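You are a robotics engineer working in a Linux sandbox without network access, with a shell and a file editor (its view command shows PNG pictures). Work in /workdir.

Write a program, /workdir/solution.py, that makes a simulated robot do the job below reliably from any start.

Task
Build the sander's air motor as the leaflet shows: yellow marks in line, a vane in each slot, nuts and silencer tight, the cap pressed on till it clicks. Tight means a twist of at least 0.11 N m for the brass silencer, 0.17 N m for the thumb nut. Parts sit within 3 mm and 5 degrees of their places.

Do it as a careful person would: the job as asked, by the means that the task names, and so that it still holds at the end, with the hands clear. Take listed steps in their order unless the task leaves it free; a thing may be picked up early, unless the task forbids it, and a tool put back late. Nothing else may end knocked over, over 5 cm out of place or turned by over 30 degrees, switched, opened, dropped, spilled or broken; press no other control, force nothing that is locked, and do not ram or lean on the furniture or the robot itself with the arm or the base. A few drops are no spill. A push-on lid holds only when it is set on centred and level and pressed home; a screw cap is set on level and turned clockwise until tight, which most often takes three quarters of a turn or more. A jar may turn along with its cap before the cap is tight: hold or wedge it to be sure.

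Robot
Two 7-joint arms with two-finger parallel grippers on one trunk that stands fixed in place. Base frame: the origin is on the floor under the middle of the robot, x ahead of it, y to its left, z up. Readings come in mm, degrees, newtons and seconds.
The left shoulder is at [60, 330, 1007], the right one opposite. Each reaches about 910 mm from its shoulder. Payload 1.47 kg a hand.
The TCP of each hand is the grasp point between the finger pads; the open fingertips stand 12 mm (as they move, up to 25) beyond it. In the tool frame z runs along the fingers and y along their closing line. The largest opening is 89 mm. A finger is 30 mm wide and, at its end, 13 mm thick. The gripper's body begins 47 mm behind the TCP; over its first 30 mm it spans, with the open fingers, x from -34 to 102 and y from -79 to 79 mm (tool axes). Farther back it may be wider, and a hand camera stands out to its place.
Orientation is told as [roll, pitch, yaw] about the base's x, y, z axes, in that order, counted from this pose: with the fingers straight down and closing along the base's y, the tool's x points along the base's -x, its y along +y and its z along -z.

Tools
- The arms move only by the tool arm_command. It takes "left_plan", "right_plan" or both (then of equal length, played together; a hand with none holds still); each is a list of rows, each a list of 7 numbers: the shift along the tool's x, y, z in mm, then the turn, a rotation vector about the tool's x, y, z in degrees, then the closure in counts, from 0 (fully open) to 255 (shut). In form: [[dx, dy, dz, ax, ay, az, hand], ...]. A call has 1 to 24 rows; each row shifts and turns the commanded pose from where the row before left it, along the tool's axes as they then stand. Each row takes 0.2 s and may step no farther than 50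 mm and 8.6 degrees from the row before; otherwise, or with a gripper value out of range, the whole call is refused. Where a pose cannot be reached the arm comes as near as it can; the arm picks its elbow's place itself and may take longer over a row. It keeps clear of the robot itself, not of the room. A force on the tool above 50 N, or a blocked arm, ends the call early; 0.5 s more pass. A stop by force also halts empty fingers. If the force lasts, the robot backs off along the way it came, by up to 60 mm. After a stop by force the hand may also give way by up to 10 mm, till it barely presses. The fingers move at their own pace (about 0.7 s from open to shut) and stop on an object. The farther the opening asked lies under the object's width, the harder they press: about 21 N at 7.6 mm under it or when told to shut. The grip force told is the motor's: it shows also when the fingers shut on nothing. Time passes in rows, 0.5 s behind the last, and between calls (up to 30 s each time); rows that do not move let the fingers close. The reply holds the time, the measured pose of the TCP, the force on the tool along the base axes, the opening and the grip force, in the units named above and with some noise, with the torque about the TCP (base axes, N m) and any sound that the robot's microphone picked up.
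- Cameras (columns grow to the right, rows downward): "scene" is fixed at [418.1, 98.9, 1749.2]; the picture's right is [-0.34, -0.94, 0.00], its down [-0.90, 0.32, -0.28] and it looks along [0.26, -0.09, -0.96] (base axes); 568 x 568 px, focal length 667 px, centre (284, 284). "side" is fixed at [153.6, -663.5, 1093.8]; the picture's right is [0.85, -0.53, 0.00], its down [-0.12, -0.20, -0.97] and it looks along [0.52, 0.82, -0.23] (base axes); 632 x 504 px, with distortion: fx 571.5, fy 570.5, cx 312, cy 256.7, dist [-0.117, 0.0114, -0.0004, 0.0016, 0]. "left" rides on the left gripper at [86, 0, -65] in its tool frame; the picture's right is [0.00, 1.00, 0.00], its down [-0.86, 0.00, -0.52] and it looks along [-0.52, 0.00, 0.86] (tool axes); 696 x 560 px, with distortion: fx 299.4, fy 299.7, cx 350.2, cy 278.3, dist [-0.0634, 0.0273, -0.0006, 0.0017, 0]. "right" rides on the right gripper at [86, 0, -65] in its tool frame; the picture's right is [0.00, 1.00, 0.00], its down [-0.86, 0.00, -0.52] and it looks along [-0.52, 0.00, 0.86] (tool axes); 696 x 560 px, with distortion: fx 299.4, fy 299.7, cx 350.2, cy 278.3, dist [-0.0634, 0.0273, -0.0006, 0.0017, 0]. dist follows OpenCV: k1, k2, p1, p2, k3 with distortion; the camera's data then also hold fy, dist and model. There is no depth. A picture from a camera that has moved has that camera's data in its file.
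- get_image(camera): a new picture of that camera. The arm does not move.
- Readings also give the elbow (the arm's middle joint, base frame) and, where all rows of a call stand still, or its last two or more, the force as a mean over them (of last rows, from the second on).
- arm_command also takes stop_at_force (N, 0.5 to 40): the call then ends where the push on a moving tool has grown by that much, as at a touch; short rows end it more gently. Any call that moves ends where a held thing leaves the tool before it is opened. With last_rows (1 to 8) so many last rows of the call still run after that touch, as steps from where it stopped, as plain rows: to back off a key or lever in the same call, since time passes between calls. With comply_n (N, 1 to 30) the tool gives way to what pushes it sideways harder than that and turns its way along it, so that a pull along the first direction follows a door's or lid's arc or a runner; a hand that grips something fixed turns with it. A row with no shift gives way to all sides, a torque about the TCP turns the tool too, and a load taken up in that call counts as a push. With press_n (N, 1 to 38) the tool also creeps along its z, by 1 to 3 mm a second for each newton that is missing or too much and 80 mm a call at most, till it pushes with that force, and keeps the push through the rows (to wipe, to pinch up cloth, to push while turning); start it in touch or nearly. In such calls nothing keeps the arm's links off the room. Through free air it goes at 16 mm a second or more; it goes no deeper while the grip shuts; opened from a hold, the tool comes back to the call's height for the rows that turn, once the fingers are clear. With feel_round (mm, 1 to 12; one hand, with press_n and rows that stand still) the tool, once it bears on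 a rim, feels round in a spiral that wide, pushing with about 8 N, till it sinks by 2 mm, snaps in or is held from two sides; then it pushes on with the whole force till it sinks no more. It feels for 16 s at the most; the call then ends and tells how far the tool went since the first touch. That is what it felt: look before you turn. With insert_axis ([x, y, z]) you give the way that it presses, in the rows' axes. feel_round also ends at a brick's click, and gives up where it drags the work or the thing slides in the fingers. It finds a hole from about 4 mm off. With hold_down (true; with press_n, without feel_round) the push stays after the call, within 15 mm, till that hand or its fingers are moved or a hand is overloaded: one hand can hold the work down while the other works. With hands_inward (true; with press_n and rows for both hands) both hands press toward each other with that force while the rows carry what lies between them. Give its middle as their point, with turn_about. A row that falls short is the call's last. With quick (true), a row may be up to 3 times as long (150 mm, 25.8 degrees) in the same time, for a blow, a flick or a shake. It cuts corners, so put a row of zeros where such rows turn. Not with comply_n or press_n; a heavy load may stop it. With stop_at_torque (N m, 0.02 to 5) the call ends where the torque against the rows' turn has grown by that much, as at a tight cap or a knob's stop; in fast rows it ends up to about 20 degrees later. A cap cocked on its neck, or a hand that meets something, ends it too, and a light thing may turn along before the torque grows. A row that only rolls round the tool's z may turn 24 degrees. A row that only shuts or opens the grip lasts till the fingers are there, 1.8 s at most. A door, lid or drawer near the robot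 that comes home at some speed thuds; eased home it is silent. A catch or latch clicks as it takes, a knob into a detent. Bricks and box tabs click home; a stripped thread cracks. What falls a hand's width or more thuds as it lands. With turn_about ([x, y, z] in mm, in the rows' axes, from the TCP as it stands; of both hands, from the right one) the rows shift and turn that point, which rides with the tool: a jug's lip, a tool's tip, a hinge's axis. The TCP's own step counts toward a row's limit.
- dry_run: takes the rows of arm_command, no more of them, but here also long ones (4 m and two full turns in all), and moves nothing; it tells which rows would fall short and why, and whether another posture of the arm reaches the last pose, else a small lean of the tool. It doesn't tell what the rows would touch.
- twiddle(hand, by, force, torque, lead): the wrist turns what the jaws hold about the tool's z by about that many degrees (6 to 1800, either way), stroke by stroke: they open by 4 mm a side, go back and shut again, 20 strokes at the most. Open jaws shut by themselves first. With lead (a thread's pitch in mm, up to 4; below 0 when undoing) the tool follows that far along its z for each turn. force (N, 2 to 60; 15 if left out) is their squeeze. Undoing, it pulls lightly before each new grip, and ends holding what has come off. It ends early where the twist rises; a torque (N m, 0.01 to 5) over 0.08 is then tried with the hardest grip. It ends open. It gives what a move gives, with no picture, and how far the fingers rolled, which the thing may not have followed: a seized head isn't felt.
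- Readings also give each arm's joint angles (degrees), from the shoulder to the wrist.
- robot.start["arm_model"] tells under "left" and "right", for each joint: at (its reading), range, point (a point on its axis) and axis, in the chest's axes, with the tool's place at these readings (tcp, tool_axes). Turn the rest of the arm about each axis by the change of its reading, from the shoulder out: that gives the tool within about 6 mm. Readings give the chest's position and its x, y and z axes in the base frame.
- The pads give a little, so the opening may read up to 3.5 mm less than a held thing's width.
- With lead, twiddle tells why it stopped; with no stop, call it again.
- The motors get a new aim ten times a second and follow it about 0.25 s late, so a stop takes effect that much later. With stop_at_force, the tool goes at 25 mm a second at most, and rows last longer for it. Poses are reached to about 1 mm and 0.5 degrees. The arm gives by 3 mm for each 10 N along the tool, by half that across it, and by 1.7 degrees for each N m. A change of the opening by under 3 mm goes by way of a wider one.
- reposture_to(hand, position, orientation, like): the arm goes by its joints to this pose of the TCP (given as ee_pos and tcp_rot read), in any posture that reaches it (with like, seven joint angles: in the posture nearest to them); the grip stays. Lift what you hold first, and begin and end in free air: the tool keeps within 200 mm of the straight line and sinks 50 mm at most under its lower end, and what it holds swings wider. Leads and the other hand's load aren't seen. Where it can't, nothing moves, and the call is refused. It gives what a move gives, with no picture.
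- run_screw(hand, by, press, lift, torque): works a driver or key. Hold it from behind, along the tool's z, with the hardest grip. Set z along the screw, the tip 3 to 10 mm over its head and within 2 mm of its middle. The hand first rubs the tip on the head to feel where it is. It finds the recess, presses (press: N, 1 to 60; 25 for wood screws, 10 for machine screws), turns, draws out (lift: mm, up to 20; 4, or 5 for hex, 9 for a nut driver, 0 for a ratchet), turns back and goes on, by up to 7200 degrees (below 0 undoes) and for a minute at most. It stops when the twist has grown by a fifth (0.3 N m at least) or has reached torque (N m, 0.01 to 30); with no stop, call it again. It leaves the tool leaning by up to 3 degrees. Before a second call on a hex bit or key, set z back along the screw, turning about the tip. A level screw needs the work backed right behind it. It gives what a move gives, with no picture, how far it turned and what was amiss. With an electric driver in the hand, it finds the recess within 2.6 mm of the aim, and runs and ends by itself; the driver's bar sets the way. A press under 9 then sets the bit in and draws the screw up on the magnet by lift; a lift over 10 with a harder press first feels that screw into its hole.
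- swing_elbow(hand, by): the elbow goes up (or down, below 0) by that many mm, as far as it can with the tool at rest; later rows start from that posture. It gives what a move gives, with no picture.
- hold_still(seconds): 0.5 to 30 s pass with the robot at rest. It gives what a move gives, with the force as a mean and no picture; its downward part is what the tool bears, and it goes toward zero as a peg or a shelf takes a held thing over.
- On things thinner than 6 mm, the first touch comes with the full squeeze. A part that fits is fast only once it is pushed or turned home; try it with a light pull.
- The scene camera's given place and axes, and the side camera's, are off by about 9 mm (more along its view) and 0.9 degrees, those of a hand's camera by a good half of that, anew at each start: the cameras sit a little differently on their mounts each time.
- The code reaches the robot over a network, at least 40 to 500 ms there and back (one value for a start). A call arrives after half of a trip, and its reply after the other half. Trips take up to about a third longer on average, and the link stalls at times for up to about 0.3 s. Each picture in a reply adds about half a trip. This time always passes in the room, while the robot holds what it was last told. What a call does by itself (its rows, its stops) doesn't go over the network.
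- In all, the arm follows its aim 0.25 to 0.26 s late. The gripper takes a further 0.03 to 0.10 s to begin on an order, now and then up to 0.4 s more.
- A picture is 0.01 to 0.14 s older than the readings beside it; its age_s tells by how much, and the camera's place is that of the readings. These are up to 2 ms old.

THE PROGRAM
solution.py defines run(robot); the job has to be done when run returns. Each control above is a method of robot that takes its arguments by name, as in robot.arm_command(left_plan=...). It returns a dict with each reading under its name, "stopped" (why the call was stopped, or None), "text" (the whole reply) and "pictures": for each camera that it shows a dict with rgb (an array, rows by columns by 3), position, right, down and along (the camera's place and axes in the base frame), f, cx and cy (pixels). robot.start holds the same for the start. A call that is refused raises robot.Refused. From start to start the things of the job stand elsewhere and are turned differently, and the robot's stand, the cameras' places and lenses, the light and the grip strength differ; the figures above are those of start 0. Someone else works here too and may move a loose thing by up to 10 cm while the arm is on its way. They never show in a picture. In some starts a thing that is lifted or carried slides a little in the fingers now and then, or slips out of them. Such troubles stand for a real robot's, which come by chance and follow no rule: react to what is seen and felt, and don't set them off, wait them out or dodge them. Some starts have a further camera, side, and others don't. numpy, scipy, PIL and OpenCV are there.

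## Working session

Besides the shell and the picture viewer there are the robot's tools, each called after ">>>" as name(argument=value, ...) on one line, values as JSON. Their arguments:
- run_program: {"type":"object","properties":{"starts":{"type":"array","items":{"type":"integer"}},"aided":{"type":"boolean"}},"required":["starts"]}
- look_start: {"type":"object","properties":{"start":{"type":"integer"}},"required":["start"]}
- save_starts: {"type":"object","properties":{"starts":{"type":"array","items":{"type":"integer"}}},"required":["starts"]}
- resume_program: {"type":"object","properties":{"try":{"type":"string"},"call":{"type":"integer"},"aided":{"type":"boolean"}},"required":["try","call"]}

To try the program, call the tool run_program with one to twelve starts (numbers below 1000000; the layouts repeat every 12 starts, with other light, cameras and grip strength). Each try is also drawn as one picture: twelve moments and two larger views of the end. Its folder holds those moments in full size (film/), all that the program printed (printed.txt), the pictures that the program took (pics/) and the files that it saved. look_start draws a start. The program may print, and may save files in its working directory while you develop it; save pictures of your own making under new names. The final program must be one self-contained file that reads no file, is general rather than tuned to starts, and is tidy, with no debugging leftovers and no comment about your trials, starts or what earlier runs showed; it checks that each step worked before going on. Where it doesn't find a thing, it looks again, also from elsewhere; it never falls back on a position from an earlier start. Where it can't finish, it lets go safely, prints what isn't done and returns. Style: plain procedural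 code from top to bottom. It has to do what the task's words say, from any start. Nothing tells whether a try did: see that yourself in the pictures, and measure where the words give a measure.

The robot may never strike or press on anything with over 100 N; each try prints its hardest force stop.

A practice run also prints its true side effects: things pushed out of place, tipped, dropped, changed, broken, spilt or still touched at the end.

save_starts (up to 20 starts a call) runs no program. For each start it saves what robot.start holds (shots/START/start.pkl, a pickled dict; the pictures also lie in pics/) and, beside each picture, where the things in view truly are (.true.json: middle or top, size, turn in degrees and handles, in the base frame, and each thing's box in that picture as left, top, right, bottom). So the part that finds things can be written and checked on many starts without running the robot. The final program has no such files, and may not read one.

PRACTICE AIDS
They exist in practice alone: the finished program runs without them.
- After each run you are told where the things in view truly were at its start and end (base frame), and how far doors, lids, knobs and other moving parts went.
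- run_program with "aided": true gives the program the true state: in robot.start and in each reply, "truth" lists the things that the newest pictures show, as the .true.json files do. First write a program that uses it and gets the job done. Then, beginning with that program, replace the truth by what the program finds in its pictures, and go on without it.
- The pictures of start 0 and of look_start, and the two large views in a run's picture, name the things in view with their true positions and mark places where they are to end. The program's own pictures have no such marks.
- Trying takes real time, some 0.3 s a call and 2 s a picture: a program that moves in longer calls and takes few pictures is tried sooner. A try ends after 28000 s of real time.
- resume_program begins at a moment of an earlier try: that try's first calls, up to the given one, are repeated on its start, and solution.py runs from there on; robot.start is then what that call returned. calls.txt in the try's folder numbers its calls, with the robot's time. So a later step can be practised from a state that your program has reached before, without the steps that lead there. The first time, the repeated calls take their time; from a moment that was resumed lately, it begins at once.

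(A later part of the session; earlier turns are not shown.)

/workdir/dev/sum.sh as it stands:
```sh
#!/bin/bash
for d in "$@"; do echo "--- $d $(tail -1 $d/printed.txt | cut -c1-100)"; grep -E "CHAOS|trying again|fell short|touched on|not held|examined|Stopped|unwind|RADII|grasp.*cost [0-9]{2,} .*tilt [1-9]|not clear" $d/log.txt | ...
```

>>> run_program(starts=[112,113,114,115,116,117,118,119,120,121,122,123])

```text
start 112: the program ran to its end; ended at 830 s after 360 calls; force stops 0; side effects: none; picture: runs/031_start112/film.png
truly, at the start (base frame, mm): ball bearing middle [613.0, 201.0, 745.0], turned -82.0 degrees; ball bearing middle [693.0, 172.0, 745.0], turned -106.0 degrees; slotted rotor middle [859.0, 167.0, 784.0], turned -105.0 degrees; motor cylinder middle [677.0, 314.0, 756.0], turned -92.0 degrees; rotor vane middle [521.0, -145.0, 764.0], turned 3.0 degrees; rotor vane middle [523.0, -183.0, 764.0], turned 3.0 degrees; rotor vane middle [525.0, -220.0, 764.0], turned 3.0 degrees; rotor vane middle [527.0, -258.0, 764.0], turned 3.0 degrees; rotor vane middle [529.0, -296.0, 764.0], turned 3.0 degrees; end plate middle [609.0, -205.0, 748.0], turned -98.0 degrees; thumb nut middle [716.0, -176.0, 749.0], turned -61.0 degrees; thumb nut middle [769.0, -138.0, 749.0], turned -88.0 degrees; dust cap middle [710.0, -299.0, 747.0], turned -107.0 degrees; brass silencer middle [843.0, 110.0, 786.0], turned -105.0 degrees; vane block middle [525.0, -220.0, 750.0], turned -87.0 degrees
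truly, at the end (base frame, mm): ball bearing middle [679.0, 60.0, 773.0], turned -91.0 degrees; ball bearing middle [680.0, 60.0, 820.0], turned -117.0 degrees; slotted rotor middle [679.0, 60.0, 790.0], turned 30.0 degrees; motor cylinder middle [680.0, 60.0, 794.0], turned -90.0 degrees; rotor vane middle [676.0, 74.0, 794.0], turned -76.0 degrees; rotor vane middle [665.0, 61.0, 794.0], turned -5.0 degrees; rotor vane middle [693.0, 68.0, 794.0], turned -147.0 degrees; rotor vane middle [673.0, 46.0, 794.0], turned 69.0 degrees; rotor vane middle [691.0, 50.0, 794.0], turned 141.0 degrees; end plate middle [680.0, 60.0, 818.0], turned -90.0 degrees; thumb nut middle [680.0, 15.0, 829.0], turned -71.0 degrees; thumb nut middle [680.0, 105.0, 829.0], turned -98.0 degrees; dust cap middle [680.0, 60.0, 829.0], turned -79.0 degrees; brass silencer middle [680.0, -34.0, 792.0], turned 106.0 degrees; vane block middle [525.0, -218.0, 750.0], turned -87.0 degrees
ALL DONE

start 113: the program ran to its end; ended at 1046 s after 457 calls; force stops 0; side effects: none; picture: runs/031_start113/film.png
truly, at the start (base frame, mm): ball bearing middle [529.0, 196.0, 745.0], turned -103.0 degrees; ball bearing middle [627.0, 330.0, 745.0], turned -53.0 degrees; slotted rotor middle [845.0, 211.0, 784.0], turned -129.0 degrees; motor cylinder middle [680.0, 226.0, 756.0], turned -107.0 degrees; rotor vane middle [535.0, -179.0, 764.0], turned 19.0 degrees; rotor vane middle [548.0, -215.0, 764.0], turned 19.0 degrees; rotor vane middle [560.0, -251.0, 764.0], turned 19.0 degrees; rotor vane middle [572.0, -287.0, 764.0], turned 19.0 degrees; rotor vane middle [584.0, -323.0, 764.0], turned 19.0 degrees; end plate middle [581.0, -64.0, 748.0], turned -57.0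 degrees; thumb nut middle [814.0, -70.0, 749.0], turned -85.0 degrees; thumb nut middle [804.0, -198.0, 749.0], turned -56.0 degrees; dust cap middle [740.0, -322.0, 747.0], turned -86.0 degrees; brass silencer middle [808.0, 164.0, 786.0], turned -129.0 degrees; vane block middle [560.0, -251.0, 750.0], turned -71.0 degrees
truly, at the end (base frame, mm): ball bearing middle [680.0, 59.0, 773.0], turned -112.0 degrees; ball bearing middle [680.0, 59.0, 820.0], turned -81.0 degrees; slotted rotor middle [680.0, 59.0, 790.0], turned 91.0 degrees; motor cylinder middle [680.0, 59.0, 794.0], turned -90.0 degrees; rotor vane middle [679.0, 74.0, 794.0], turned -89.0 degrees; rotor vane middle [666.0, 63.0, 794.0], turned -16.0 degrees; rotor vane middle [671.0, 47.0, 794.0], turned 56.0 degrees; rotor vane middle [689.0, 46.0, 794.0], turned 128.0 degrees; rotor vane middle [694.0, 64.0, 794.0], turned -159.0 degrees; end plate middle [680.0, 59.0, 818.0], turned -90.0 degrees; thumb nut middle [680.0, 105.0, 829.0], turned -94.0 degrees; thumb nut middle [680.0, 15.0, 829.0], turned -67.0 degrees; dust cap middle [680.0, 59.0, 829.0], turned -56.0 degrees; brass silencer middle [680.0, -34.0, 792.0], turned 14.0 degrees; vane block middle [558.0, -245.0, 750.0], turned -72.0 degrees
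ALL DONE

start 114: the program ran to its end; ended at 1680 s after 650 calls; force stops 0; side effects: none; picture: runs/031_start114/film.png
truly, at the start (base frame, mm): ball bearing middle [529.0, 166.0, 745.0], turned -87.0 degrees; ball bearing middle [535.0, 289.0, 745.0], turned -53.0 degrees; slotted rotor middle [797.0, 161.0, 784.0], turned -73.0 degrees; motor cylinder middle [696.0, 217.0, 756.0], turned -106.0 degrees; rotor vane middle [574.0, -12.0, 764.0], turned -14.0 degrees; rotor vane middle [565.0, -49.0, 764.0], turned -14.0 degrees; rotor vane middle [556.0, -86.0, 764.0], turned -14.0 degrees; rotor vane middle [547.0, -123.0, 764.0], turned -14.0 degrees; rotor vane middle [537.0, -160.0, 764.0], turned -14.0 degrees; end plate middle [665.0, -147.0, 748.0], turned -94.0 degrees; thumb nut middle [791.0, -136.0, 749.0], turned -63.0 degrees; thumb nut middle [885.0, -112.0, 749.0], turned -92.0 degrees; dust cap middle [719.0, -280.0, 747.0], turned -73.0 degrees; brass silencer middle [814.0, 104.0, 786.0], turned -73.0 degrees; vane block middle [556.0, -86.0, 750.0], turned -104.0 degrees
truly, at the end (base frame, mm): ball bearing middle [680.0, 59.0, 820.0], turned -91.0 degrees; ball bearing middle [680.0, 59.0, 773.0], turned -68.0 degrees; slotted rotor middle [680.0, 59.0, 790.0], turned -116.0 degrees; motor cylinder middle [680.0, 60.0, 794.0], turned -90.0 degrees; rotor vane middle [673.0, 46.0, 794.0], turned 64.0 degrees; rotor vane middle [691.0, 48.0, 794.0], turned 137.0 degrees; rotor vane middle [677.0, 74.0, 794.0], turned -78.0 degrees; rotor vane middle [665.0, 61.0, 794.0], turned -8.0 degrees; rotor vane middle [693.0, 67.0, 794.0], turned -151.0 degrees; end plate middle [680.0, 60.0, 818.0], turned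 -90.0 degrees; thumb nut middle [680.0, 15.0, 829.0], turned -73.0 degrees; thumb nut middle [680.0, 105.0, 829.0], turned -70.0 degrees; dust cap middle [680.0, 60.0, 829.0], turned -60.0 degrees; brass silencer middle [680.0, -34.0, 792.0], turned 164.0 degrees
ALL DONE

start 115: the program ran to its end; ended at 950 s after 393 calls; force stops 0; side effects: none; picture: runs/031_start115/film.png
truly, at the start (base frame, mm): ball bearing middle [708.0, 193.0, 745.0], turned -81.0 degrees; ball bearing middle [599.0, 299.0, 745.0], turned -96.0 degrees; slotted rotor middle [847.0, 149.0, 784.0], turned -97.0 degrees; motor cylinder middle [758.0, 304.0, 756.0], turned -118.0 degrees; rotor vane middle [602.0, -84.0, 764.0], turned 1.0 degrees; rotor vane middle [603.0, -122.0, 764.0], turned 1.0 degrees; rotor vane middle [604.0, -160.0, 764.0], turned 1.0 degrees; rotor vane middle [605.0, -198.0, 764.0], turned 1.0 degrees; rotor vane middle [605.0, -236.0, 764.0], turned 1.0 degrees; end plate middle [713.0, -130.0, 748.0], turned -74.0 degrees; thumb nut middle [846.0, -133.0, 749.0], turned -80.0 degrees; thumb nut middle [895.0, -128.0, 749.0], turned -85.0 degrees; dust cap middle [718.0, -245.0, 747.0], turned -97.0 degrees; brass silencer middle [840.0, 89.0, 786.0], turned -97.0 degrees; vane block middle [604.0, -160.0, 750.0], turned -89.0 degrees
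truly, at the end (base frame, mm): ball bearing middle [680.0, 59.0, 820.0], turned -99.0 degrees; ball bearing middle [680.0, 59.0, 773.0], turned -113.0 degrees; slotted rotor middle [680.0, 59.0, 790.0], turned -53.0 degrees; motor cylinder middle [680.0, 60.0, 794.0], turned -90.0 degrees; rotor vane middle [694.0, 64.0, 794.0], turned -160.0 degrees; rotor vane middle [679.0, 74.0, 794.0], turned -87.0 degrees; rotor vane middle [666.0, 63.0, 794.0], turned -17.0 degrees; rotor vane middle [671.0, 47.0, 794.0], turned 56.0 degrees; rotor vane middle [689.0, 47.0, 794.0], turned 130.0 degrees; end plate middle [680.0, 59.0, 818.0], turned -90.0 degrees; thumb nut middle [680.0, 15.0, 829.0], turned -90.0 degrees; thumb nut middle [680.0, 105.0, 829.0], turned -69.0 degrees; dust cap middle [680.0, 59.0, 829.0], turned -82.0 degrees; brass silencer middle [680.0, -34.0, 792.0], turned 123.0 degrees; vane block middle [604.0, -159.0, 750.0], turned -89.0 degrees
ALL DONE

start 116: the program ran to its end; ended at 883 s after 416 calls; force stops 0; side effects: none; picture: runs/031_start116/film.png
truly, at the start (base frame, mm): ball bearing middle [565.0, 102.0, 745.0], turned -98.0 degrees; ball bearing middle [556.0, 227.0, 745.0], turned -70.0 degrees; slotted rotor middle [853.0, 235.0, 784.0], turned -89.0 degrees; motor cylinder middle [706.0, 202.0, 756.0], turned -67.0 degrees; rotor vane middle [594.0, -127.0, 764.0], turned 1.0 degrees; rotor vane middle [595.0, -165.0, 764.0], turned 1.0 degrees; rotor vane middle [596.0, -203.0, 764.0], turned 1.0 degrees; rotor vane middle [597.0, -241.0, 764.0], turned 1.0 degrees; rotor vane middle [597.0, -279.0, 764.0], turned 1.0 degrees; end plate middle [822.0, -40.0, 748.0], turned -120.0 degrees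; thumb nut middle [707.0, -89.0, 749.0], turned -75.0 degrees; thumb nut middle [702.0, -216.0, 749.0], turned -71.0 degrees; dust cap middle [688.0, -323.0, 747.0], turned -103.0 degrees; brass silencer middle [854.0, 175.0, 786.0], turned -89.0 degrees; vane block middle [596.0, -203.0, 750.0], turned -89.0 degrees
truly, at the end (base frame, mm): ball bearing middle [680.0, 60.0, 773.0], turned -90.0 degrees; ball bearing middle [680.0, 60.0, 820.0], turned -90.0 degrees; slotted rotor middle [680.0, 60.0, 790.0], turned 169.0 degrees; motor cylinder middle [680.0, 60.0, 794.0], turned -90.0 degrees; rotor vane middle [672.0, 46.0, 794.0], turned 61.0 degrees; rotor vane middle [691.0, 48.0, 794.0], turned 133.0 degrees; rotor vane middle [695.0, 67.0, 794.0], turned -154.0 degrees; rotor vane middle [678.0, 75.0, 794.0], turned -82.0 degrees; rotor vane middle [666.0, 63.0, 794.0], turned -9.0 degrees; end plate middle [680.0, 60.0, 818.0], turned -90.0 degrees; thumb nut middle [680.0, 105.0, 829.0], turned -104.0 degrees; thumb nut middle [680.0, 15.0, 829.0], turned -81.0 degrees; dust cap middle [680.0, 59.0, 829.0], turned -72.0 degrees; brass silencer middle [680.0, -34.0, 792.0], turned 105.0 degrees; vane block middle [595.0, -205.0, 750.0], turned -89.0 degrees
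ALL DONE

start 117: the program ran to its end; ended at 330 s after 142 calls; force stops 0; side effects: none; picture: runs/031_start117/film.png
truly, at the start (base frame, mm): ball bearing middle [573.0, 177.0, 745.0], turned -91.0 degrees; ball bearing middle [619.0, 304.0, 745.0], turned -119.0 degrees; slotted rotor middle [871.0, 172.0, 784.0], turned -114.0 degrees; motor cylinder middle [739.0, 236.0, 756.0], turned -83.0 degrees; rotor vane middle [563.0, -117.0, 764.0], turned -4.0 degrees; rotor vane middle [560.0, -155.0, 764.0], turned -4.0 degrees; rotor vane middle [557.0, -193.0, 764.0], turned -4.0 degrees; rotor vane middle [554.0, -231.0, 764.0], turned -4.0 degrees; rotor vane middle [551.0, -269.0, 764.0], turned -4.0 degrees; end plate middle [722.0, -196.0, 748.0], turned -93.0 degrees; thumb nut middle [766.0, -5.0, 749.0], turned -95.0 degrees; thumb nut middle [770.0, -101.0, 749.0], turned -65.0 degrees; dust cap middle [745.0, -318.0, 747.0], turned -60.0 degrees; brass silencer middle [846.0, 117.0, 786.0], turned -114.0 degrees; vane block middle [557.0, -193.0, 750.0], turned -94.0 degrees
truly, at the end (base frame, mm): ball bearing middle [573.0, 177.0, 745.0], turned -91.0 degrees; ball bearing middle [680.0, 60.0, 773.0], turned -133.0 degrees; slotted rotor middle [916.0, 100.0, 760.0], turned 139.0 degrees; motor cylinder middle [739.0, 236.0, 756.0], turned -83.0 degrees; rotor vane middle [563.0, -117.0, 764.0], turned -4.0 degrees; rotor vane middle [560.0, -155.0, 764.0], turned -4.0 degrees; rotor vane middle [557.0, -193.0, 764.0], turned -4.0 degrees; rotor vane middle [554.0, -231.0, 764.0], turned -4.0 degrees; rotor vane middle [551.0, -269.0, 764.0], turned -4.0 degrees; end plate middle [722.0, -196.0, 748.0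], turned -93.0 degrees; thumb nut middle [766.0, -5.0, 749.0], turned -95.0 degrees; thumb nut middle [770.0, -101.0, 749.0], turned -65.0 degrees; dust cap middle [745.0, -318.0, 747.0], turned -60.0 degrees; brass silencer middle [845.0, 116.0, 786.0], turned -113.0 degrees; vane block middle [557.0, -193.0, 750.0], turned -94.0 degrees
FAILED rotor Trouble('the rotor is nowhere to be seen')

start 118: the program ran to its end; ended at 857 s after 361 calls; force stops 0; side effects: none; picture: runs/031_start118/film.png
truly, at the start (base frame, mm): ball bearing middle [609.0, 208.0, 745.0], turned -99.0 degrees; ball bearing middle [578.0, 327.0, 745.0], turned -100.0 degrees; slotted rotor middle [779.0, 264.0, 784.0], turned -95.0 degrees; motor cylinder middle [651.0, 315.0, 756.0], turned -83.0 degrees; rotor vane middle [576.0, -114.0, 764.0], turned -14.0 degrees; rotor vane middle [566.0, -151.0, 764.0], turned -14.0 degrees; rotor vane middle [557.0, -188.0, 764.0], turned -14.0 degrees; rotor vane middle [547.0, -225.0, 764.0], turned -14.0 degrees; rotor vane middle [538.0, -262.0, 764.0], turned -14.0 degrees; end plate middle [679.0, -150.0, 748.0], turned -99.0 degrees; thumb nut middle [816.0, -76.0, 749.0], turned -121.0 degrees; thumb nut middle [761.0, -184.0, 749.0], turned -88.0 degrees; dust cap middle [725.0, -329.0, 747.0], turned -83.0 degrees; brass silencer middle [773.0, 204.0, 786.0], turned -95.0 degrees; vane block middle [557.0, -188.0, 750.0], turned -104.0 degrees
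truly, at the end (base frame, mm): ball bearing middle [680.0, 59.0, 773.0], turned -113.0 degrees; ball bearing middle [680.0, 59.0, 820.0], turned -132.0 degrees; slotted rotor middle [680.0, 59.0, 790.0], turned 104.0 degrees; motor cylinder middle [680.0, 60.0, 794.0], turned -90.0 degrees; rotor vane middle [692.0, 67.0, 794.0], turned -146.0 degrees; rotor vane middle [676.0, 74.0, 794.0], turned -74.0 degrees; rotor vane middle [665.0, 60.0, 794.0], turned -2.0 degrees; rotor vane middle [674.0, 45.0, 794.0], turned 68.0 degrees; rotor vane middle [691.0, 50.0, 794.0], turned 143.0 degrees; end plate middle [680.0, 60.0, 818.0], turned -90.0 degrees; thumb nut middle [680.0, 105.0, 829.0], turned -117.0 degrees; thumb nut middle [680.0, 15.0, 829.0], turned -99.0 degrees; dust cap middle [680.0, 60.0, 829.0], turned -55.0 degrees; brass silencer middle [680.0, -34.0, 792.0], turned 58.0 degrees; vane block middle [558.0, -182.0, 750.0], turned -105.0 degrees
ALL DONE

start 119: the program ran to its end; ended at 869 s after 393 calls; force stops 0; side effects: none; picture: runs/031_start119/film.png
truly, at the start (base frame, mm): ball bearing middle [585.0, 155.0, 745.0], turned -72.0 degrees; ball bearing middle [609.0, 323.0, 745.0], turned -74.0 degrees; slotted rotor middle [828.0, 207.0, 784.0], turned -124.0 degrees; motor cylinder middle [670.0, 205.0, 756.0], turned -68.0 degrees; rotor vane middle [582.0, -132.0, 764.0], turned 8.0 degrees; rotor vane middle [587.0, -169.0, 764.0], turned 8.0 degrees; rotor vane middle [593.0, -207.0, 764.0], turned 8.0 degrees; rotor vane middle [599.0, -244.0, 764.0], turned 8.0 degrees; rotor vane middle [604.0, -282.0, 764.0], turned 8.0 degrees; end plate middle [687.0, -155.0, 748.0], turned -95.0 degrees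; thumb nut middle [791.0, -114.0, 749.0], turned -122.0 degrees; thumb nut middle [779.0, -239.0, 749.0], turned -54.0 degrees; dust cap middle [708.0, -289.0, 747.0], turned -113.0 degrees; brass silencer middle [794.0, 157.0, 786.0], turned -124.0 degrees; vane block middle [593.0, -207.0, 750.0], turned -82.0 degrees
truly, at the end (base frame, mm): ball bearing middle [680.0, 60.0, 773.0], turned -67.0 degrees; ball bearing middle [680.0, 60.0, 820.0], turned -90.0 degrees; slotted rotor middle [680.0, 60.0, 790.0], turned 164.0 degrees; motor cylinder middle [680.0, 60.0, 794.0], turned -90.0 degrees; rotor vane middle [666.0, 63.0, 794.0], turned -14.0 degrees; rotor vane middle [690.0, 47.0, 794.0], turned 131.0 degrees; rotor vane middle [679.0, 75.0, 794.0], turned -86.0 degrees; rotor vane middle [694.0, 65.0, 794.0], turned -157.0 degrees; rotor vane middle [671.0, 47.0, 794.0], turned 57.0 degrees; end plate middle [680.0, 60.0, 818.0], turned -90.0 degrees; thumb nut middle [680.0, 105.0, 829.0], turned -152.0 degrees; thumb nut middle [680.0, 15.0, 829.0], turned -51.0 degrees; dust cap middle [680.0, 60.0, 829.0], turned -100.0 degrees; brass silencer middle [680.0, -34.0, 792.0], turned 30.0 degrees; vane block middle [593.0, -207.0, 750.0], turned -81.0 degrees
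ALL DONE

start 120: the program ran to its end; ended at 828 s after 396 calls; force stops 0; side effects: none; picture: runs/031_start120/film.png
truly, at the start (base frame, mm): ball bearing middle [556.0, 184.0, 745.0], turned -111.0 degrees; ball bearing middle [570.0, 268.0, 745.0], turned -127.0 degrees; slotted rotor middle [847.0, 190.0, 784.0], turned -95.0 degrees; motor cylinder middle [685.0, 273.0, 756.0], turned -123.0 degrees; rotor vane middle [545.0, -54.0, 764.0], turned 12.0 degrees; rotor vane middle [553.0, -91.0, 764.0], turned 12.0 degrees; rotor vane middle [561.0, -129.0, 764.0], turned 12.0 degrees; rotor vane middle [569.0, -166.0, 764.0], turned 12.0 degrees; rotor vane middle [577.0, -203.0, 764.0], turned 12.0 degrees; end plate middle [674.0, -140.0, 748.0], turned -101.0 degrees; thumb nut middle [824.0, -54.0, 749.0], turned -102.0 degrees; thumb nut middle [780.0, -193.0, 749.0], turned -123.0 degrees; dust cap middle [724.0, -268.0, 747.0], turned -59.0 degrees; brass silencer middle [842.0, 130.0, 786.0], turned -95.0 degrees; vane block middle [561.0, -129.0, 750.0], turned -78.0 degrees
truly, at the end (base frame, mm): ball bearing middle [680.0, 60.0, 820.0], turned -138.0 degrees; ball bearing middle [680.0, 60.0, 773.0], turned -135.0 degrees; slotted rotor middle [680.0, 60.0, 790.0], turned -49.0 degrees; motor cylinder middle [680.0, 60.0, 794.0], turned -90.0 degrees; rotor vane middle [694.0, 65.0, 794.0], turned -154.0 degrees; rotor vane middle [679.0, 74.0, 794.0], turned -83.0 degrees; rotor vane middle [666.0, 63.0, 794.0], turned -10.0 degrees; rotor vane middle [672.0, 46.0, 794.0], turned 60.0 degrees; rotor vane middle [690.0, 48.0, 794.0], turned 133.0 degrees; end plate middle [680.0, 60.0, 818.0], turned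 -90.0 degrees; thumb nut middle [680.0, 105.0, 829.0], turned -113.0 degrees; thumb nut middle [680.0, 15.0, 829.0], turned -136.0 degrees; dust cap middle [680.0, 60.0, 829.0], turned -42.0 degrees; brass silencer middle [680.0, -34.0, 792.0], turned 103.0 degrees
ALL DONE

start 121: the program ran to its end; ended at 873 s after 350 calls; force stops 0; side effects: none; picture: runs/031_start121/film.png
truly, at the start (base frame, mm): ball bearing middle [539.0, 158.0, 745.0], turned -111.0 degrees; ball bearing middle [537.0, 259.0, 745.0], turned -116.0 degrees; slotted rotor middle [798.0, 223.0, 784.0], turned -60.0 degrees; motor cylinder middle [677.0, 251.0, 756.0], turned -123.0 degrees; rotor vane middle [524.0, -108.0, 764.0], turned 2.0 degrees; rotor vane middle [526.0, -146.0, 764.0], turned 2.0 degrees; rotor vane middle [527.0, -184.0, 764.0], turned 2.0 degrees; rotor vane middle [529.0, -222.0, 764.0], turned 2.0 degrees; rotor vane middle [531.0, -260.0, 764.0], turned 2.0 degrees; end plate middle [643.0, -183.0, 748.0], turned -57.0 degrees; thumb nut middle [724.0, -88.0, 749.0], turned -92.0 degrees; thumb nut middle [805.0, -168.0, 749.0], turned -62.0 degrees; dust cap middle [701.0, -293.0, 747.0], turned -73.0 degrees; brass silencer middle [828.0, 171.0, 786.0], turned -60.0 degrees; vane block middle [527.0, -184.0, 750.0], turned -88.0 degrees
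truly, at the end (base frame, mm): ball bearing middle [680.0, 59.0, 820.0], turned -113.0 degrees; ball bearing middle [680.0, 60.0, 773.0], turned -135.0 degrees; slotted rotor middle [680.0, 59.0, 790.0], turned 95.0 degrees; motor cylinder middle [680.0, 60.0, 794.0], turned -90.0 degrees; rotor vane middle [678.0, 74.0, 794.0], turned -82.0 degrees; rotor vane middle [666.0, 62.0, 794.0], turned -12.0 degrees; rotor vane middle [672.0, 46.0, 794.0], turned 61.0 degrees; rotor vane middle [690.0, 48.0, 794.0], turned 132.0 degrees; rotor vane middle [693.0, 65.0, 794.0], turned -155.0 degrees; end plate middle [680.0, 59.0, 818.0], turned -90.0 degrees; thumb nut middle [680.0, 105.0, 829.0], turned -151.0 degrees; thumb nut middle [680.0, 15.0, 829.0], turned -72.0 degrees; dust cap middle [680.0, 59.0, 829.0], turned -58.0 degrees; brass silencer middle [680.0, -34.0, 792.0], turned 72.0 degrees; vane block middle [527.0, -183.0, 750.0], turned -88.0 degrees
ALL DONE

start 122: the program ran to its end; ended at 912 s after 353 calls; force stops 0; side effects: none; picture: runs/031_start122/film.png
truly, at the start (base frame, mm): ball bearing middle [536.0, 222.0, 745.0], turned -104.0 degrees; ball bearing middle [625.0, 284.0, 745.0], turned -77.0 degrees; slotted rotor middle [782.0, 190.0, 784.0], turned -84.0 degrees; motor cylinder middle [738.0, 313.0, 756.0], turned -123.0 degrees; rotor vane middle [594.0, -159.0, 764.0], turned 1.0 degrees; rotor vane middle [595.0, -197.0, 764.0], turned 1.0 degrees; rotor vane middle [596.0, -235.0, 764.0], turned 1.0 degrees; rotor vane middle [597.0, -273.0, 764.0], turned 1.0 degrees; rotor vane middle [597.0, -311.0, 764.0], turned 1.0 degrees; end plate middle [700.0, -142.0, 748.0], turned -84.0 degrees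; thumb nut middle [803.0, -11.0, 749.0], turned -67.0 degrees; thumb nut middle [746.0, -236.0, 749.0], turned -69.0 degrees; dust cap middle [702.0, -315.0, 747.0], turned -82.0 degrees; brass silencer middle [788.0, 130.0, 786.0], turned -84.0 degrees
truly, at the end (base frame, mm): ball bearing middle [680.0, 59.0, 820.0], turned -115.0 degrees; ball bearing middle [680.0, 59.0, 773.0], turned -90.0 degrees; slotted rotor middle [680.0, 59.0, 790.0], turned 27.0 degrees; motor cylinder middle [680.0, 60.0, 794.0], turned -90.0 degrees; rotor vane middle [677.0, 74.0, 794.0], turned -80.0 degrees; rotor vane middle [665.0, 61.0, 794.0], turned -7.0 degrees; rotor vane middle [673.0, 46.0, 794.0], turned 65.0 degrees; rotor vane middle [691.0, 48.0, 794.0], turned 137.0 degrees; rotor vane middle [693.0, 66.0, 794.0], turned -150.0 degrees; end plate middle [680.0, 59.0, 818.0], turned -90.0 degrees; thumb nut middle [680.0, 105.0, 829.0], turned -76.0 degrees; thumb nut middle [680.0, 15.0, 829.0], turned -84.0 degrees; dust cap middle [680.0, 59.0, 829.0], turned -51.0 degrees; brass silencer middle [680.0, -34.0, 792.0], turned 42.0 degrees; vane block middle [595.0, -233.0, 750.0], turned -89.0 degrees
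ALL DONE

start 123: the program ran to its end; ended at 782 s after 361 calls; force stops 0; side effects: none; picture: runs/031_start123/film.png
truly, at the start (base frame, mm): ball bearing middle [612.0, 144.0, 745.0], turned -84.0 degrees; ball bearing middle [578.0, 236.0, 745.0], turned -97.0 degrees; slotted rotor middle [776.0, 294.0, 784.0], turned -58.0 degrees; motor cylinder middle [676.0, 310.0, 756.0], turned -83.0 degrees; rotor vane middle [553.0, -65.0, 764.0], turned 10.0 degrees; rotor vane middle [560.0, -102.0, 764.0], turned 10.0 degrees; rotor vane middle [566.0, -140.0, 764.0], turned 10.0 degrees; rotor vane middle [572.0, -177.0, 764.0], turned 10.0 degrees; rotor vane middle [578.0, -215.0, 764.0], turned 10.0 degrees; end plate middle [708.0, -167.0, 748.0], turned -75.0 degrees; thumb nut middle [786.0, -31.0, 749.0], turned -109.0 degrees; thumb nut middle [788.0, -205.0, 749.0], turned -82.0 degrees; dust cap middle [610.0, -297.0, 747.0], turned -94.0 degrees; brass silencer middle [807.0, 243.0, 786.0], turned -58.0 degrees; vane block middle [566.0, -140.0, 750.0], turned -80.0 degrees
truly, at the end (base frame, mm): ball bearing middle [680.0, 60.0, 820.0], turned -90.0 degrees; ball bearing middle [680.0, 59.0, 773.0], turned -113.0 degrees; slotted rotor middle [680.0, 60.0, 790.0], turned -116.0 degrees; motor cylinder middle [680.0, 60.0, 794.0], turned -90.0 degrees; rotor vane middle [673.0, 46.0, 794.0], turned 64.0 degrees; rotor vane middle [691.0, 48.0, 794.0], turned 138.0 degrees; rotor vane middle [693.0, 67.0, 794.0], turned -150.0 degrees; rotor vane middle [677.0, 74.0, 794.0], turned -77.0 degrees; rotor vane middle [666.0, 61.0, 794.0], turned -7.0 degrees; end plate middle [680.0, 60.0, 818.0], turned -90.0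 degrees; thumb nut middle [680.0, 105.0, 829.0], turned -124.0 degrees; thumb nut middle [680.0, 15.0, 829.0], turned -95.0 degrees; dust cap middle [680.0, 59.0, 829.0], turned -80.0 degrees; brass silencer middle [680.0, -34.0, 792.0], turned 92.0 degrees; vane block middle [565.0, -137.0, 750.0], turned -80.0 degrees
ALL DONE
```

```bash
cd /workdir; for d in runs/031_*; do echo "== $d $(grep -E 'pressed' $d/log.txt | tail -1 | cut -c1-16) $(grep -c PULL $d/log.txt) $(grep PULL $d/log.txt | tail -1) $(grep 'ends' $d/log.txt | tr '\n' ' ')"; done; dev/sum.sh runs/031_* | grep -v RADII
```

```text
== runs/031_start112   pressed 0.9008 8   PULL 8 4.5 [ 0.5  0.  -0.9] None   ends [15.1 15.3] 
== runs/031_start113   pressed -0.497 8   PULL 8 3.6 [ 0.3 -0.7  0.6] None   ends [15.4 16.2]   ends [14.9 18. ]   ends [15.5 16.2]   ends [15.3 15.8] 
== runs/031_start114   pressed 0.9986 8   PULL 8 4.7 [ 0.4  0.2 -0.4] None   ends [14.9 16.4]   ends [15.1 16. ] 
== runs/031_start115   pressed -0.388 8   PULL 8 5.9 [0.4 0.2 0. ] None   ends [17.9 16.1]   ends [15.3 16.3]   ends [15.7 15.5] 
== runs/031_start116   pressed 0.7924 8   PULL 8 0.0 [-3.  -0.2 -6.1] None   ends [16.  16.3]   ends [16. 16.] 
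== runs/031_start117   pressed -0.205 8   PULL 8 4.3 [ 0.7  0.8 -0.1] None 
== runs/031_start118   pressed 1.0030 8   PULL 8 3.2 [0.8 0.  1.3] None   ends [14.5 13.9] 
== runs/031_start119   pressed 1.0984 8   PULL 8 3.9 [-0.5  0.  -0.4] None   ends [15.9 15.7 16.3]   ends [15.9 16.2]   ends [15.4 17.3]   ends [15.3 16.1] 
== runs/031_start120   pressed 1.1020 8   PULL 8 4.1 [ 0.1 -0.2 -0.5] None   ends [16.1 15.  16.1]   ends [15.8 16.6]   ends [15.1 15.6] 
== runs/031_start121   pressed -0.199 8   PULL 8 4.1 [ 0.2 -0.1 -0.3] None   ends [14.7 15.4] 
== runs/031_start122   pressed -0.290 8   PULL 8 4.5 [-0.8 -0.3  0.3] None   ends [15.1 15.2] 
== runs/031_start123   pressed -0.397 8   PULL 8 4.9 [-0.4  0.   0.6] None   ends [15.1 16.6]   ends [15.5 15.7] 
--- runs/031_start112 ALL DONE
--- runs/031_start113 ALL DONE
vane 4: the vane slipped in the fingers
vane 4: the vane could not be gripped
 fell short 0 None [-0.52 -4.9 3. 
 examined vane 4 tilt 90 middle [ 584.28 -189.94 741.55
 grasp vane 4 right w 11.8 cost 205 lean 0 droop 0.65 roll 213 -> lean 0 droop 0.49 roll 267 tilt 90 at [ 498. -400. 742.]
 unwind
 examined vane 4 tilt 90 middle [ 500.37 -385.54 741.53
 examined vane 4 tilt 0 middle [ 499.28 -399.74 755.44
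 fell short 0 None [-0.66 -1.35 5.1 
 fell short 0 None [-2.77 -2.79 3.1 
 fell short 0 None [ 3.9 -6.75 -1.1 
 fell short 0 None [-1.11 3.86 3.22
--- runs/031_start114 ALL DONE
rotor: the rotor slipped in the fingers
rotor: the rotor could not be gripped
 examined rotor tilt 90 middle [892.01 164.64 759.62
 examined rotor tilt 90 middle [899.15 186.85 759.64
 examined rotor tilt 90 middle [889.51 207.83 759.65
 examined rotor tilt 90 middle [883.32 215.4 759.65
 examined rotor tilt 90 middle [891.68 222.76 759.65
 examined rotor tilt 90 middle [884.25 230.8 759.68
rotor: the rotor could not be set upright
 examined rotor tilt 90 middle [873.04 240.9 759.62
 examined rotor tilt 90 middle [863.57 245.23 759.64
 examined rotor tilt 90 middle [850.58 251.35 759.62
 examined rotor tilt 90 middle [840.2 256.33 759.64
 examined rotor tilt 90 middle [839.54 263.58 759.58
 examined rotor tilt 90 middle [834.44 272.35 759.6 
rotor: the rotor could not be set upright
 examined rotor tilt 90 middle [827.17 280.12 759.62
 examined rotor tilt 90 middle [820.23 287.62 759.6 
 grasp rotor left w 40.0 cost 224 lean 35 droop 0.68 roll 259 -> lean 35 droop 0.63 roll 283 tilt 90 at [619. 284. 760.]
 examined rotor tilt 90 middle [619.6 319.41 759.56
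rotor: the rotor slipped in the fingers
 examined rotor tilt 90 middle [618.07 323.05 759.63
vane 4: the vane slipped in the fingers
vane 4: the vane could not be gripped
 examined vane 5 tilt 90 middle [624.32 -88.54 742.02
 grasp vane 5 right w 31.2 cost 297 lean 60 droop 0.48 roll 74 -> lean 21 droop 0.97 roll 180 tilt 90 at [ 603. -250. 753.]
 examined vane 5 tilt 90 middle [ 606.86 -264.91 745.62
 examined vane 5 tilt 0 middle [ 604.88 -280.46 755.35
--- runs/031_start115 ALL DONE
--- runs/031_start116 ALL DONE
 fell short 0 None [-0.18 4.49 -6.9 
 fell short 0 None [-1.74 3.61 -8.4 
--- runs/031_start117 FAILED rotor Trouble('the rotor is nowhere to be seen')
rotor: the rotor slipped in the fingers
rotor: the rotor could not be gripped
Stopped: the rotor is nowhere to be seen. Not done: rotor, cylinder, vane 1, vane 2, vane 3, vane 4, vane 5, settling the vanes, e
--- runs/031_start118 ALL DONE
--- runs/031_start119 ALL DONE
--- runs/031_start120 ALL DONE
 not held 0.0
upper bearing: the bearing could not be gripped
--- runs/031_start121 ALL DONE
--- runs/031_start122 ALL DONE
--- runs/031_start123 ALL DONE
upper bearing: the bearing could not be gripped
```

```bash
cd /workdir && for s in 113 116 112; do echo "== $s"; grep PULL runs/031_start$s/log.txt | tr '\n' ' ' | cut -c1-420; echo; tail -17 runs/031_start$s/trace.txt | sed -E 's/ J \[[^]]*\]//; s/arm_com //' | cut -c1-200; done; grep -c -E "heard" runs/031_*/trace.txt
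```

```text
== 113
  PULL 1 0.0 [-3.3  0.1 -0.6] None   PULL 2 0.0 [-2.5  1.2 -0.4] None   PULL 3 0.0 [-2.3  1.9 -0.2] None   PULL 4 0.0 [-2.3  1.3 -3.6] None   PULL 5 4.2 [-0.6  0.2  1.9] pop   PULL 6 3.8 [-1.   0.1  4. ] None   PULL 7 2.1 [-0.4 -0.6 -0.1] None   PULL 8 3.6 [ 0.3 -0.7  0.6] None 

441 1015.7 r 16  [401.0, -470.6, 999.3] [0.0, 0.1, -120.2] F [-0.1, 0.1, -0.2] T [0.0, -0.05, 0.01] w 0.0 20.7 
442 1020.6 l 15  [675.8, 60.2, 871.4] [0.2, -0.3, 89.8] F [-0.4, 0.0, -0.2] T [-0.01, -0.02, 0.02] w 54.9 0.1 
443 1022.3 l 1  [680.6, 58.2, 874.9] [0.0, 0.2, 90.3] F [0.4, 0.4, 0.3] T [-0.02, 0.01, 0.02] w 54.9 0.0 
444 1024.8 l 9 {'stop_at_force': 5} [681.2, 58.5, 849.3] [0.0, 0.2, 90.3] F [-0.6, 0.1, 0.5] T [0.01, -0.02, -0.02] w 54.9 0.1 
445 1026.5 l 1  [680.1, 58.7, 850.1] [0.3, 0.0, 90.2] F [-4.5, 1.5, 1.3] T [-0.06, 0.12, 0.02] w 43.9 27.8 
446 1027.8 l 3  [680.1, 58.7, 850.1] [0.3, 0.0, 90.2] F [-3.3, 0.1, -0.6] T [-0.02, 0.15, 0.01] w 43.9 27.9 
447 1029.1 l 3  [680.1, 58.6, 850.1] [0.3, -0.1, 90.2] F [-2.5, 1.2, -0.4] T [-0.04, 0.1, -0.03] w 43.9 27.2 
448 1030.4 l 3  [680.1, 58.6, 850.1] [0.3, -0.1, 90.2] F [-2.3, 1.9, -0.2] T [-0.05, 0.1, -0.01] w 43.9 28.6 
449 1031.8 l 3  [680.1, 58.6, 850.1] [0.3, -0.1, 90.2] F [-2.3, 1.3, -3.6] T [-0.01, 0.11, 0.01] w 43.9 27.7 
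450 1033.9 l 3  [681.2, 58.2, 854.3] [0.2, 0.2, 90.3] F [-0.6, 0.2, 1.9] T [0.04, 0.03, 0.02] w 43.9 27.6  heard:pop
451 1035.2 l 3  [680.9, 58.3, 853.9] [0.2, 0.2, 90.3] F [-1.0, 0.1, 4.0] T [0.02, 0.1, 0.03] w 43.9 27.2 
452 1036.5 l 3  [680.2, 58.6, 852.2] [0.2, 0.2, 90.3] F [-0.4, -0.6, -0.1] T [0.01, 0.01, 0.01] w 43.9 27.7 
453 1037.9 l 3  [680.3, 58.7, 853.7] [0.1, 0.2, 90.3] F [0.3, -0.7, 0.6] T [-0.02, 0.04, -0.02] w 43.9 27.8 
454 1039.0 l 2  [680.3, 58.5, 851.4] [0.1, 0.2, 90.3] F [-1.5, 0.2, 3.5] T [0.02, 0.06, -0.01] w 43.9 27.4 
455 1041.3 l 1  [680.3, 58.5, 851.6] [0.2, 0.2, 90.3] F [0.7, 0.6, 1.2] T [0.0, 0.03, 0.0] w 53.9 0.1 
456 1042.6 l 3  [680.3, 58.4, 879.3] [0.2, 0.2, 90.2] F [0.7, -0.6, 0.5] T [0.03, -0.02, 0.02] w 53.9 0.1 
457 1046.4 l 15  [400.6, 469.2, 998.3] [0.0, 0.1, 119.9] F [-0.2, 0.3, -0.4] T [0.0, 0.02, 0.01] w 53.9 0.1 
== 116
  PULL 1 0.0 [-5.7  1.5  0.6] None   PULL 2 0.0 [-5.5  0.6  0.5] None   PULL 3 0.0 [-6.1  0.7  1. ] None   PULL 4 0.0 [-5.3 -0.3 -0.5] None   PULL 5 0.0 [-3.7 -1.2 -2.5] None   PULL 6 0.0 [-2.1  0.9 -3.8] None   PULL 7 0.0 [-3.  -0.1 -5. ] None   PULL 8 0.0 [-3.  -0.2 -6.1] None 

400 854.6 r 4  [680.7, -34.0, 872.7] [-0.2, -0.1, -54.3] F [-0.9, 0.8, -0.5] T [-0.04, 0.01, 0.0] w 0.0 21.4 
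401 858.5 r 16  [398.8, -467.1, 998.2] [0.1, -0.2, -120.1] F [-0.2, -0.1, -0.5] T [-0.01, 0.01, 0.01] w 0.0 21.2 
402 862.5 l 15  [681.3, 60.5, 871.0] [0.1, -0.2, 89.7] F [-0.1, -0.8, -0.4] T [0.04, -0.01, 0.02] w 54.7 0.0 
403 864.7 l 8 {'stop_at_force': 5} [682.8, 60.4, 848.2] [0.1, -0.3, 89.7] F [0.5, 0.0, 0.0] T [-0.01, -0.02, 0.02] w 54.7 0.1 
404 866.2 l 1  [679.9, 60.7, 849.3] [0.4, -0.3, 89.3] F [-6.3, 0.3, 1.7] T [0.02, 0.22, 0.0] w 44.6 27.8 
405 867.4 l 3  [679.9, 60.7, 849.3] [0.4, -0.3, 89.3] F [-5.7, 1.5, 0.6] T [0.02, 0.17, -0.04] w 44.6 28.0 
406 868.5 l 3  [679.9, 60.7, 849.3] [0.4, -0.3, 89.3] F [-5.5, 0.6, 0.5] T [0.03, 0.17, -0.04] w 44.6 28.1 
407 869.7 l 3  [679.9, 60.7, 849.3] [0.4, -0.3, 89.3] F [-6.1, 0.7, 1.0] T [0.02, 0.17, -0.04] w 44.6 27.5 
408 870.9 l 3  [679.9, 60.7, 849.3] [0.4, -0.3, 89.3] F [-5.3, -0.3, -0.5] T [0.03, 0.15, -0.06] w 44.6 27.5 
409 872.1 l 3  [679.9, 60.7, 849.3] [0.4, -0.3, 89.3] F [-3.7, -1.2, -2.5] T [0.03, 0.13, -0.07] w 44.6 27.9 
410 873.3 l 3  [679.9, 60.7, 849.3] [0.4, -0.3, 89.4] F [-2.1, 0.9, -3.8] T [0.0, 0.09, -0.06] w 44.6 27.5 
411 874.5 l 3  [679.9, 60.6, 849.3] [0.4, -0.4, 89.4] F [-3.0, -0.1, -5.0] T [0.03, 0.08, -0.08] w 44.6 27.5 
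412 875.6 l 3  [679.9, 60.6, 849.3] [0.4, -0.4, 89.4] F [-3.0, -0.2, -6.1] T [0.01, 0.07, -0.08] w 44.6 27.1 
413 876.8 l 2  [679.9, 60.6, 849.3] [0.5, -0.4, 89.4] F [-9.1, 2.0, 0.1] T [0.08, 0.2, -0.09] w 44.6 28.0 
414 878.2 l 1  [680.0, 60.6, 849.5] [0.4, -0.4, 89.3] F [0.2, 0.0, 0.4] T [0.01, -0.01, -0.01] w 53.7 0.1 
415 879.5 l 3  [680.8, 60.9, 879.2] [0.1, -0.2, 89.3] F [0.3, 0.6, -0.3] T [0.0, 0.0, -0.02] w 53.7 0.0 
416 883.1 l 15  [400.3, 467.2, 1001.1] [0.0, -0.1, 119.9] F [0.0, 0.3, -0.1] T [0.04, 0.0, 0.01] w 53.7 0.1 
== 112
  PULL 1 0.3 [ 4.   0.1 -1.4] None   PULL 2 0.5 [ 3.3 -0.3 -0.2] None   PULL 3 1.5 [ 2.4  0.4 -0.7] None   PULL 4 2.6 [ 0.6  1.6 -0.3] None   PULL 5 3.0 [1.7 1.8 0.2] None   PULL 6 3.1 [0.4 0.4 0.3] None   PULL 7 4.6 [-0.4 -0.1 -0.4] None   PULL 8 4.5 [ 0.5  0.  -0.9] None 

344 799.6 r 4  [680.0, -35.1, 874.7] [0.1, 0.0, -51.5] F [0.2, 0.1, -0.1] T [0.0, -0.03, 0.04] w 0.5 18.2 
345 803.6 r 16  [398.0, -469.6, 1002.5] [0.1, -0.1, -120.2] F [0.8, 0.4, -0.2] T [-0.03, 0.05, -0.01] w 0.5 18.4 
346 807.7 l 15  [681.2, 59.5, 876.8] [0.1, 0.2, 90.1] F [-0.3, 0.4, -0.5] T [0.01, 0.02, -0.03] w 55.2 0.1 
347 810.2 l 9 {'stop_at_force': 5} [678.5, 59.6, 847.6] [0.0, 0.2, 90.2] F [0.0, 0.5, -0.2] T [-0.01, -0.01, 0.02] w 55.2 0.1 
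348 812.0 l 1  [679.5, 59.9, 848.8] [-0.3, 0.1, 89.9] F [2.8, 0.6, -0.2] T [0.05, -0.07, -0.02] w 44.5 24.1  heard:pop
349 813.3 l 3  [679.5, 59.9, 849.1] [-0.3, 0.1, 89.9] F [4.0, 0.1, -1.4] T [0.0, -0.07, -0.01] w 44.5 23.7 
350 814.6 l 3  [679.5, 59.9, 849.3] [-0.3, 0.1, 89.9] F [3.3, -0.3, -0.2] T [-0.02, -0.05, 0.01] w 44.5 23.5 
351 815.8 l 3  [679.2, 60.0, 850.3] [-0.3, 0.1, 89.9] F [2.4, 0.4, -0.7] T [0.01, -0.07, 0.03] w 44.5 23.4 
352 817.1 l 3  [679.1, 58.8, 851.4] [-0.2, 0.1, 89.9] F [0.6, 1.6, -0.3] T [0.04, -0.01, 0.03] w 44.5 24.3 
353 818.4 l 3  [678.7, 58.6, 851.8] [-0.3, 0.1, 89.9] F [1.7, 1.8, 0.2] T [0.03, -0.05, -0.01] w 44.5 23.6 
354 819.7 l 3  [678.7, 58.5, 851.9] [-0.2, 0.1, 89.9] F [0.4, 0.4, 0.3] T [0.01, -0.03, -0.03] w 44.5 24.0 
355 820.9 l 3  [679.4, 58.9, 853.4] [-0.2, 0.2, 89.9] F [-0.4, -0.1, -0.4] T [0.01, 0.0, 0.01] w 44.5 24.3 
356 822.2 l 3  [679.4, 59.0, 853.3] [-0.2, 0.2, 89.9] F [0.5, 0.0, -0.9] T [-0.01, -0.03, -0.03] w 44.5 23.8 
357 823.3 l 2  [679.9, 59.0, 850.7] [0.0, -0.3, 89.9] F [0.4, 0.5, 3.2] T [0.08, 0.02, 0.02] w 44.5 24.0 
358 824.4 l 1  [679.5, 58.4, 848.7] [0.4, 0.0, 89.9] F [-0.5, 0.3, -0.3] T [0.05, 0.01, -0.03] w 53.7 0.1 
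359 825.6 l 3  [679.0, 59.3, 879.7] [0.4, 0.0, 89.9] F [-0.4, -0.3, -0.1] T [-0.01, 0.02, -0.01] w 53.7 0.0 
360 829.5 l 15  [398.0, 472.3, 1000.8] [0.0, 0.1, 120.3] F [-1.2, -0.2, -0.9] T [-0.02, -0.01, 0.0] w 53.7 0.1 
runs/031_start112/trace.txt:2
runs/031_start113/trace.txt:3
runs/031_start114/trace.txt:3
runs/031_start115/trace.txt:2
runs/031_start116/trace.txt:1
runs/031_start117/trace.txt:0
runs/031_start118/trace.txt:2
runs/031_start119/trace.txt:2
runs/031_start120/trace.txt:2
runs/031_start121/trace.txt:3
runs/031_start122/trace.txt:2
runs/031_start123/trace.txt:3
```

```bash
cd /workdir && for d in runs/031_*; do echo "== ${d: -3} $(grep -E 'pressed' $d/log.txt | tail -1 | cut -c1-16)"; grep heard $d/trace.txt | sed -E 's/ J \[[^]]*\]//; s/arm_com //; s/\] \[[^]]*\] F/] F/; s/stopped in row.*by as much/STOP/' | cut -c1-170; done
```

```text
== 112   pressed 0.9008
290 673.0 r 1  [680.1, 59.9, 846.5] F [0.0, 0.0, 0.3] T [0.03, 0.03, -0.02] w 53.2 0.1  heard:snap
348 812.0 l 1  [679.5, 59.9, 848.8] F [2.8, 0.6, -0.2] T [0.05, -0.07, -0.02] w 44.5 24.1  heard:pop
== 113   pressed -0.497
143 273.3 r 15  [624.2, -80.5, 906.1] F [-0.9, 3.3, -2.0] T [-0.25, -0.16, -0.01] w 0.1 22.7 stopped in row 11 (right hand): the held thing left the tool; the comm heard:
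397 894.0 l 10 {'press_n': 15} [680.4, 58.4, 858.7] F [-6.3, 2.6, 15.1] T [0.12, 0.18, 0.0] w 0.0 22.3  heard:snap
450 1033.9 l 3  [681.2, 58.2, 854.3] F [-0.6, 0.2, 1.9] T [0.04, 0.03, 0.02] w 43.9 27.6  heard:pop
== 114   pressed 0.9986
363 960.9 r 14  [633.9, 0.9, 907.2] F [-0.9, 0.8, -0.5] T [-0.08, -0.04, -0.04] w 0.0 16.5 stopped in row 12 (right hand): the held thing left the tool; the comm heard:th
585 1532.4 l 10 {'stop_at_force': 4} [680.0, 59.5, 860.2] F [-0.7, -0.2, 1.8] T [0.01, 0.02, 0.0] w 0.1 17.4 stopped in row 10 (left hand): the force on the tool changed 
638 1661.0 l 1  [679.8, 61.7, 848.9] F [3.7, 0.7, 0.0] T [-0.02, -0.09, 0.05] w 44.4 20.9  heard:pop
== 115   pressed -0.388
329 793.6 l 10 {'press_n': 15} [680.9, 58.4, 858.8] F [-8.4, 4.2, 15.5] T [0.12, 0.27, -0.01] w 0.4 22.4  heard:snap
385 935.9 l 3  [680.0, 58.3, 852.3] F [0.2, 0.1, -1.0] T [-0.03, -0.01, 0.02] w 44.7 28.2  heard:pop
== 116   pressed 0.7924
350 727.1 r 1  [680.4, 61.4, 849.0] F [0.7, -0.6, -0.3] T [0.02, 0.01, 0.01] w 52.5 0.0  heard:snap
== 117   pressed -0.205
== 118   pressed 1.0030
301 704.8 l 10 {'stop_at_force': 4} [680.2, 59.4, 860.1] F [-0.7, 0.3, 0.4] T [-0.04, 0.01, 0.02] w 0.1 23.0 stopped in row 10 (left hand): the force on the tool changed 
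349 838.4 l 1  [679.5, 60.2, 851.7] F [3.6, -0.5, -0.8] T [-0.01, -0.11, 0.02] w 44.5 27.8  heard:pop
== 119   pressed 1.0984
327 721.0 r 1  [679.7, 60.1, 846.9] F [-0.4, -0.4, 0.3] T [-0.02, 0.0, 0.01] w 53.0 0.0  heard:snap
386 857.9 l 3  [680.1, 59.8, 854.1] F [-0.4, 0.0, -0.5] T [0.0, -0.02, -0.05] w 44.4 27.9  heard:pop
== 120   pressed 1.1020
332 687.2 r 1  [680.0, 58.1, 845.7] F [-0.1, -0.7, 0.8] T [-0.03, 0.01, -0.02] w 52.6 0.0  heard:snap
390 818.9 l 3  [680.8, 58.8, 853.6] F [-2.0, -0.4, -0.6] T [-0.02, 0.09, 0.0] w 45.0 28.3  heard:pop
== 121   pressed -0.199
291 732.2 l 10 {'press_n': 15} [680.9, 60.3, 858.8] F [-4.4, 3.3, 15.7] T [0.12, 0.2, -0.03] w 0.2 20.3  heard:snap
340 856.7 l 3  [679.5, 60.1, 850.5] F [0.3, -0.4, 0.6] T [-0.01, -0.06, 0.04] w 44.5 26.0  heard:pop
348 867.5 l 1  [678.9, 59.8, 849.5] F [-0.3, 0.4, -0.6] T [0.0, 0.01, -0.02] w 54.5 0.0  heard:snap
== 122   pressed -0.290
296 762.7 l 10 {'press_n': 15} [679.7, 59.9, 859.0] F [-6.6, 3.8, 14.8] T [0.06, 0.21, -0.01] w 0.0 15.8  heard:snap
341 891.7 l 1  [679.9, 57.7, 849.5] F [2.2, -2.3, 0.0] T [-0.04, 0.0, -0.02] w 44.7 21.4  heard:pop
== 123   pressed -0.397
304 657.3 l 10 {'press_n': 15} [681.0, 59.6, 858.8] F [-5.0, 3.5, 13.8] T [0.09, 0.2, 0.03] w 0.0 22.3  heard:snap
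349 766.2 l 1  [679.7, 60.6, 849.6] F [0.9, -0.1, 0.7] T [0.0, -0.01, -0.02] w 44.3 28.0  heard:pop
359 777.5 l 1  [680.2, 59.9, 848.9] F [0.0, 1.0, -0.3] T [0.01, 0.0, -0.01] w 54.1 0.1  heard:snap
```

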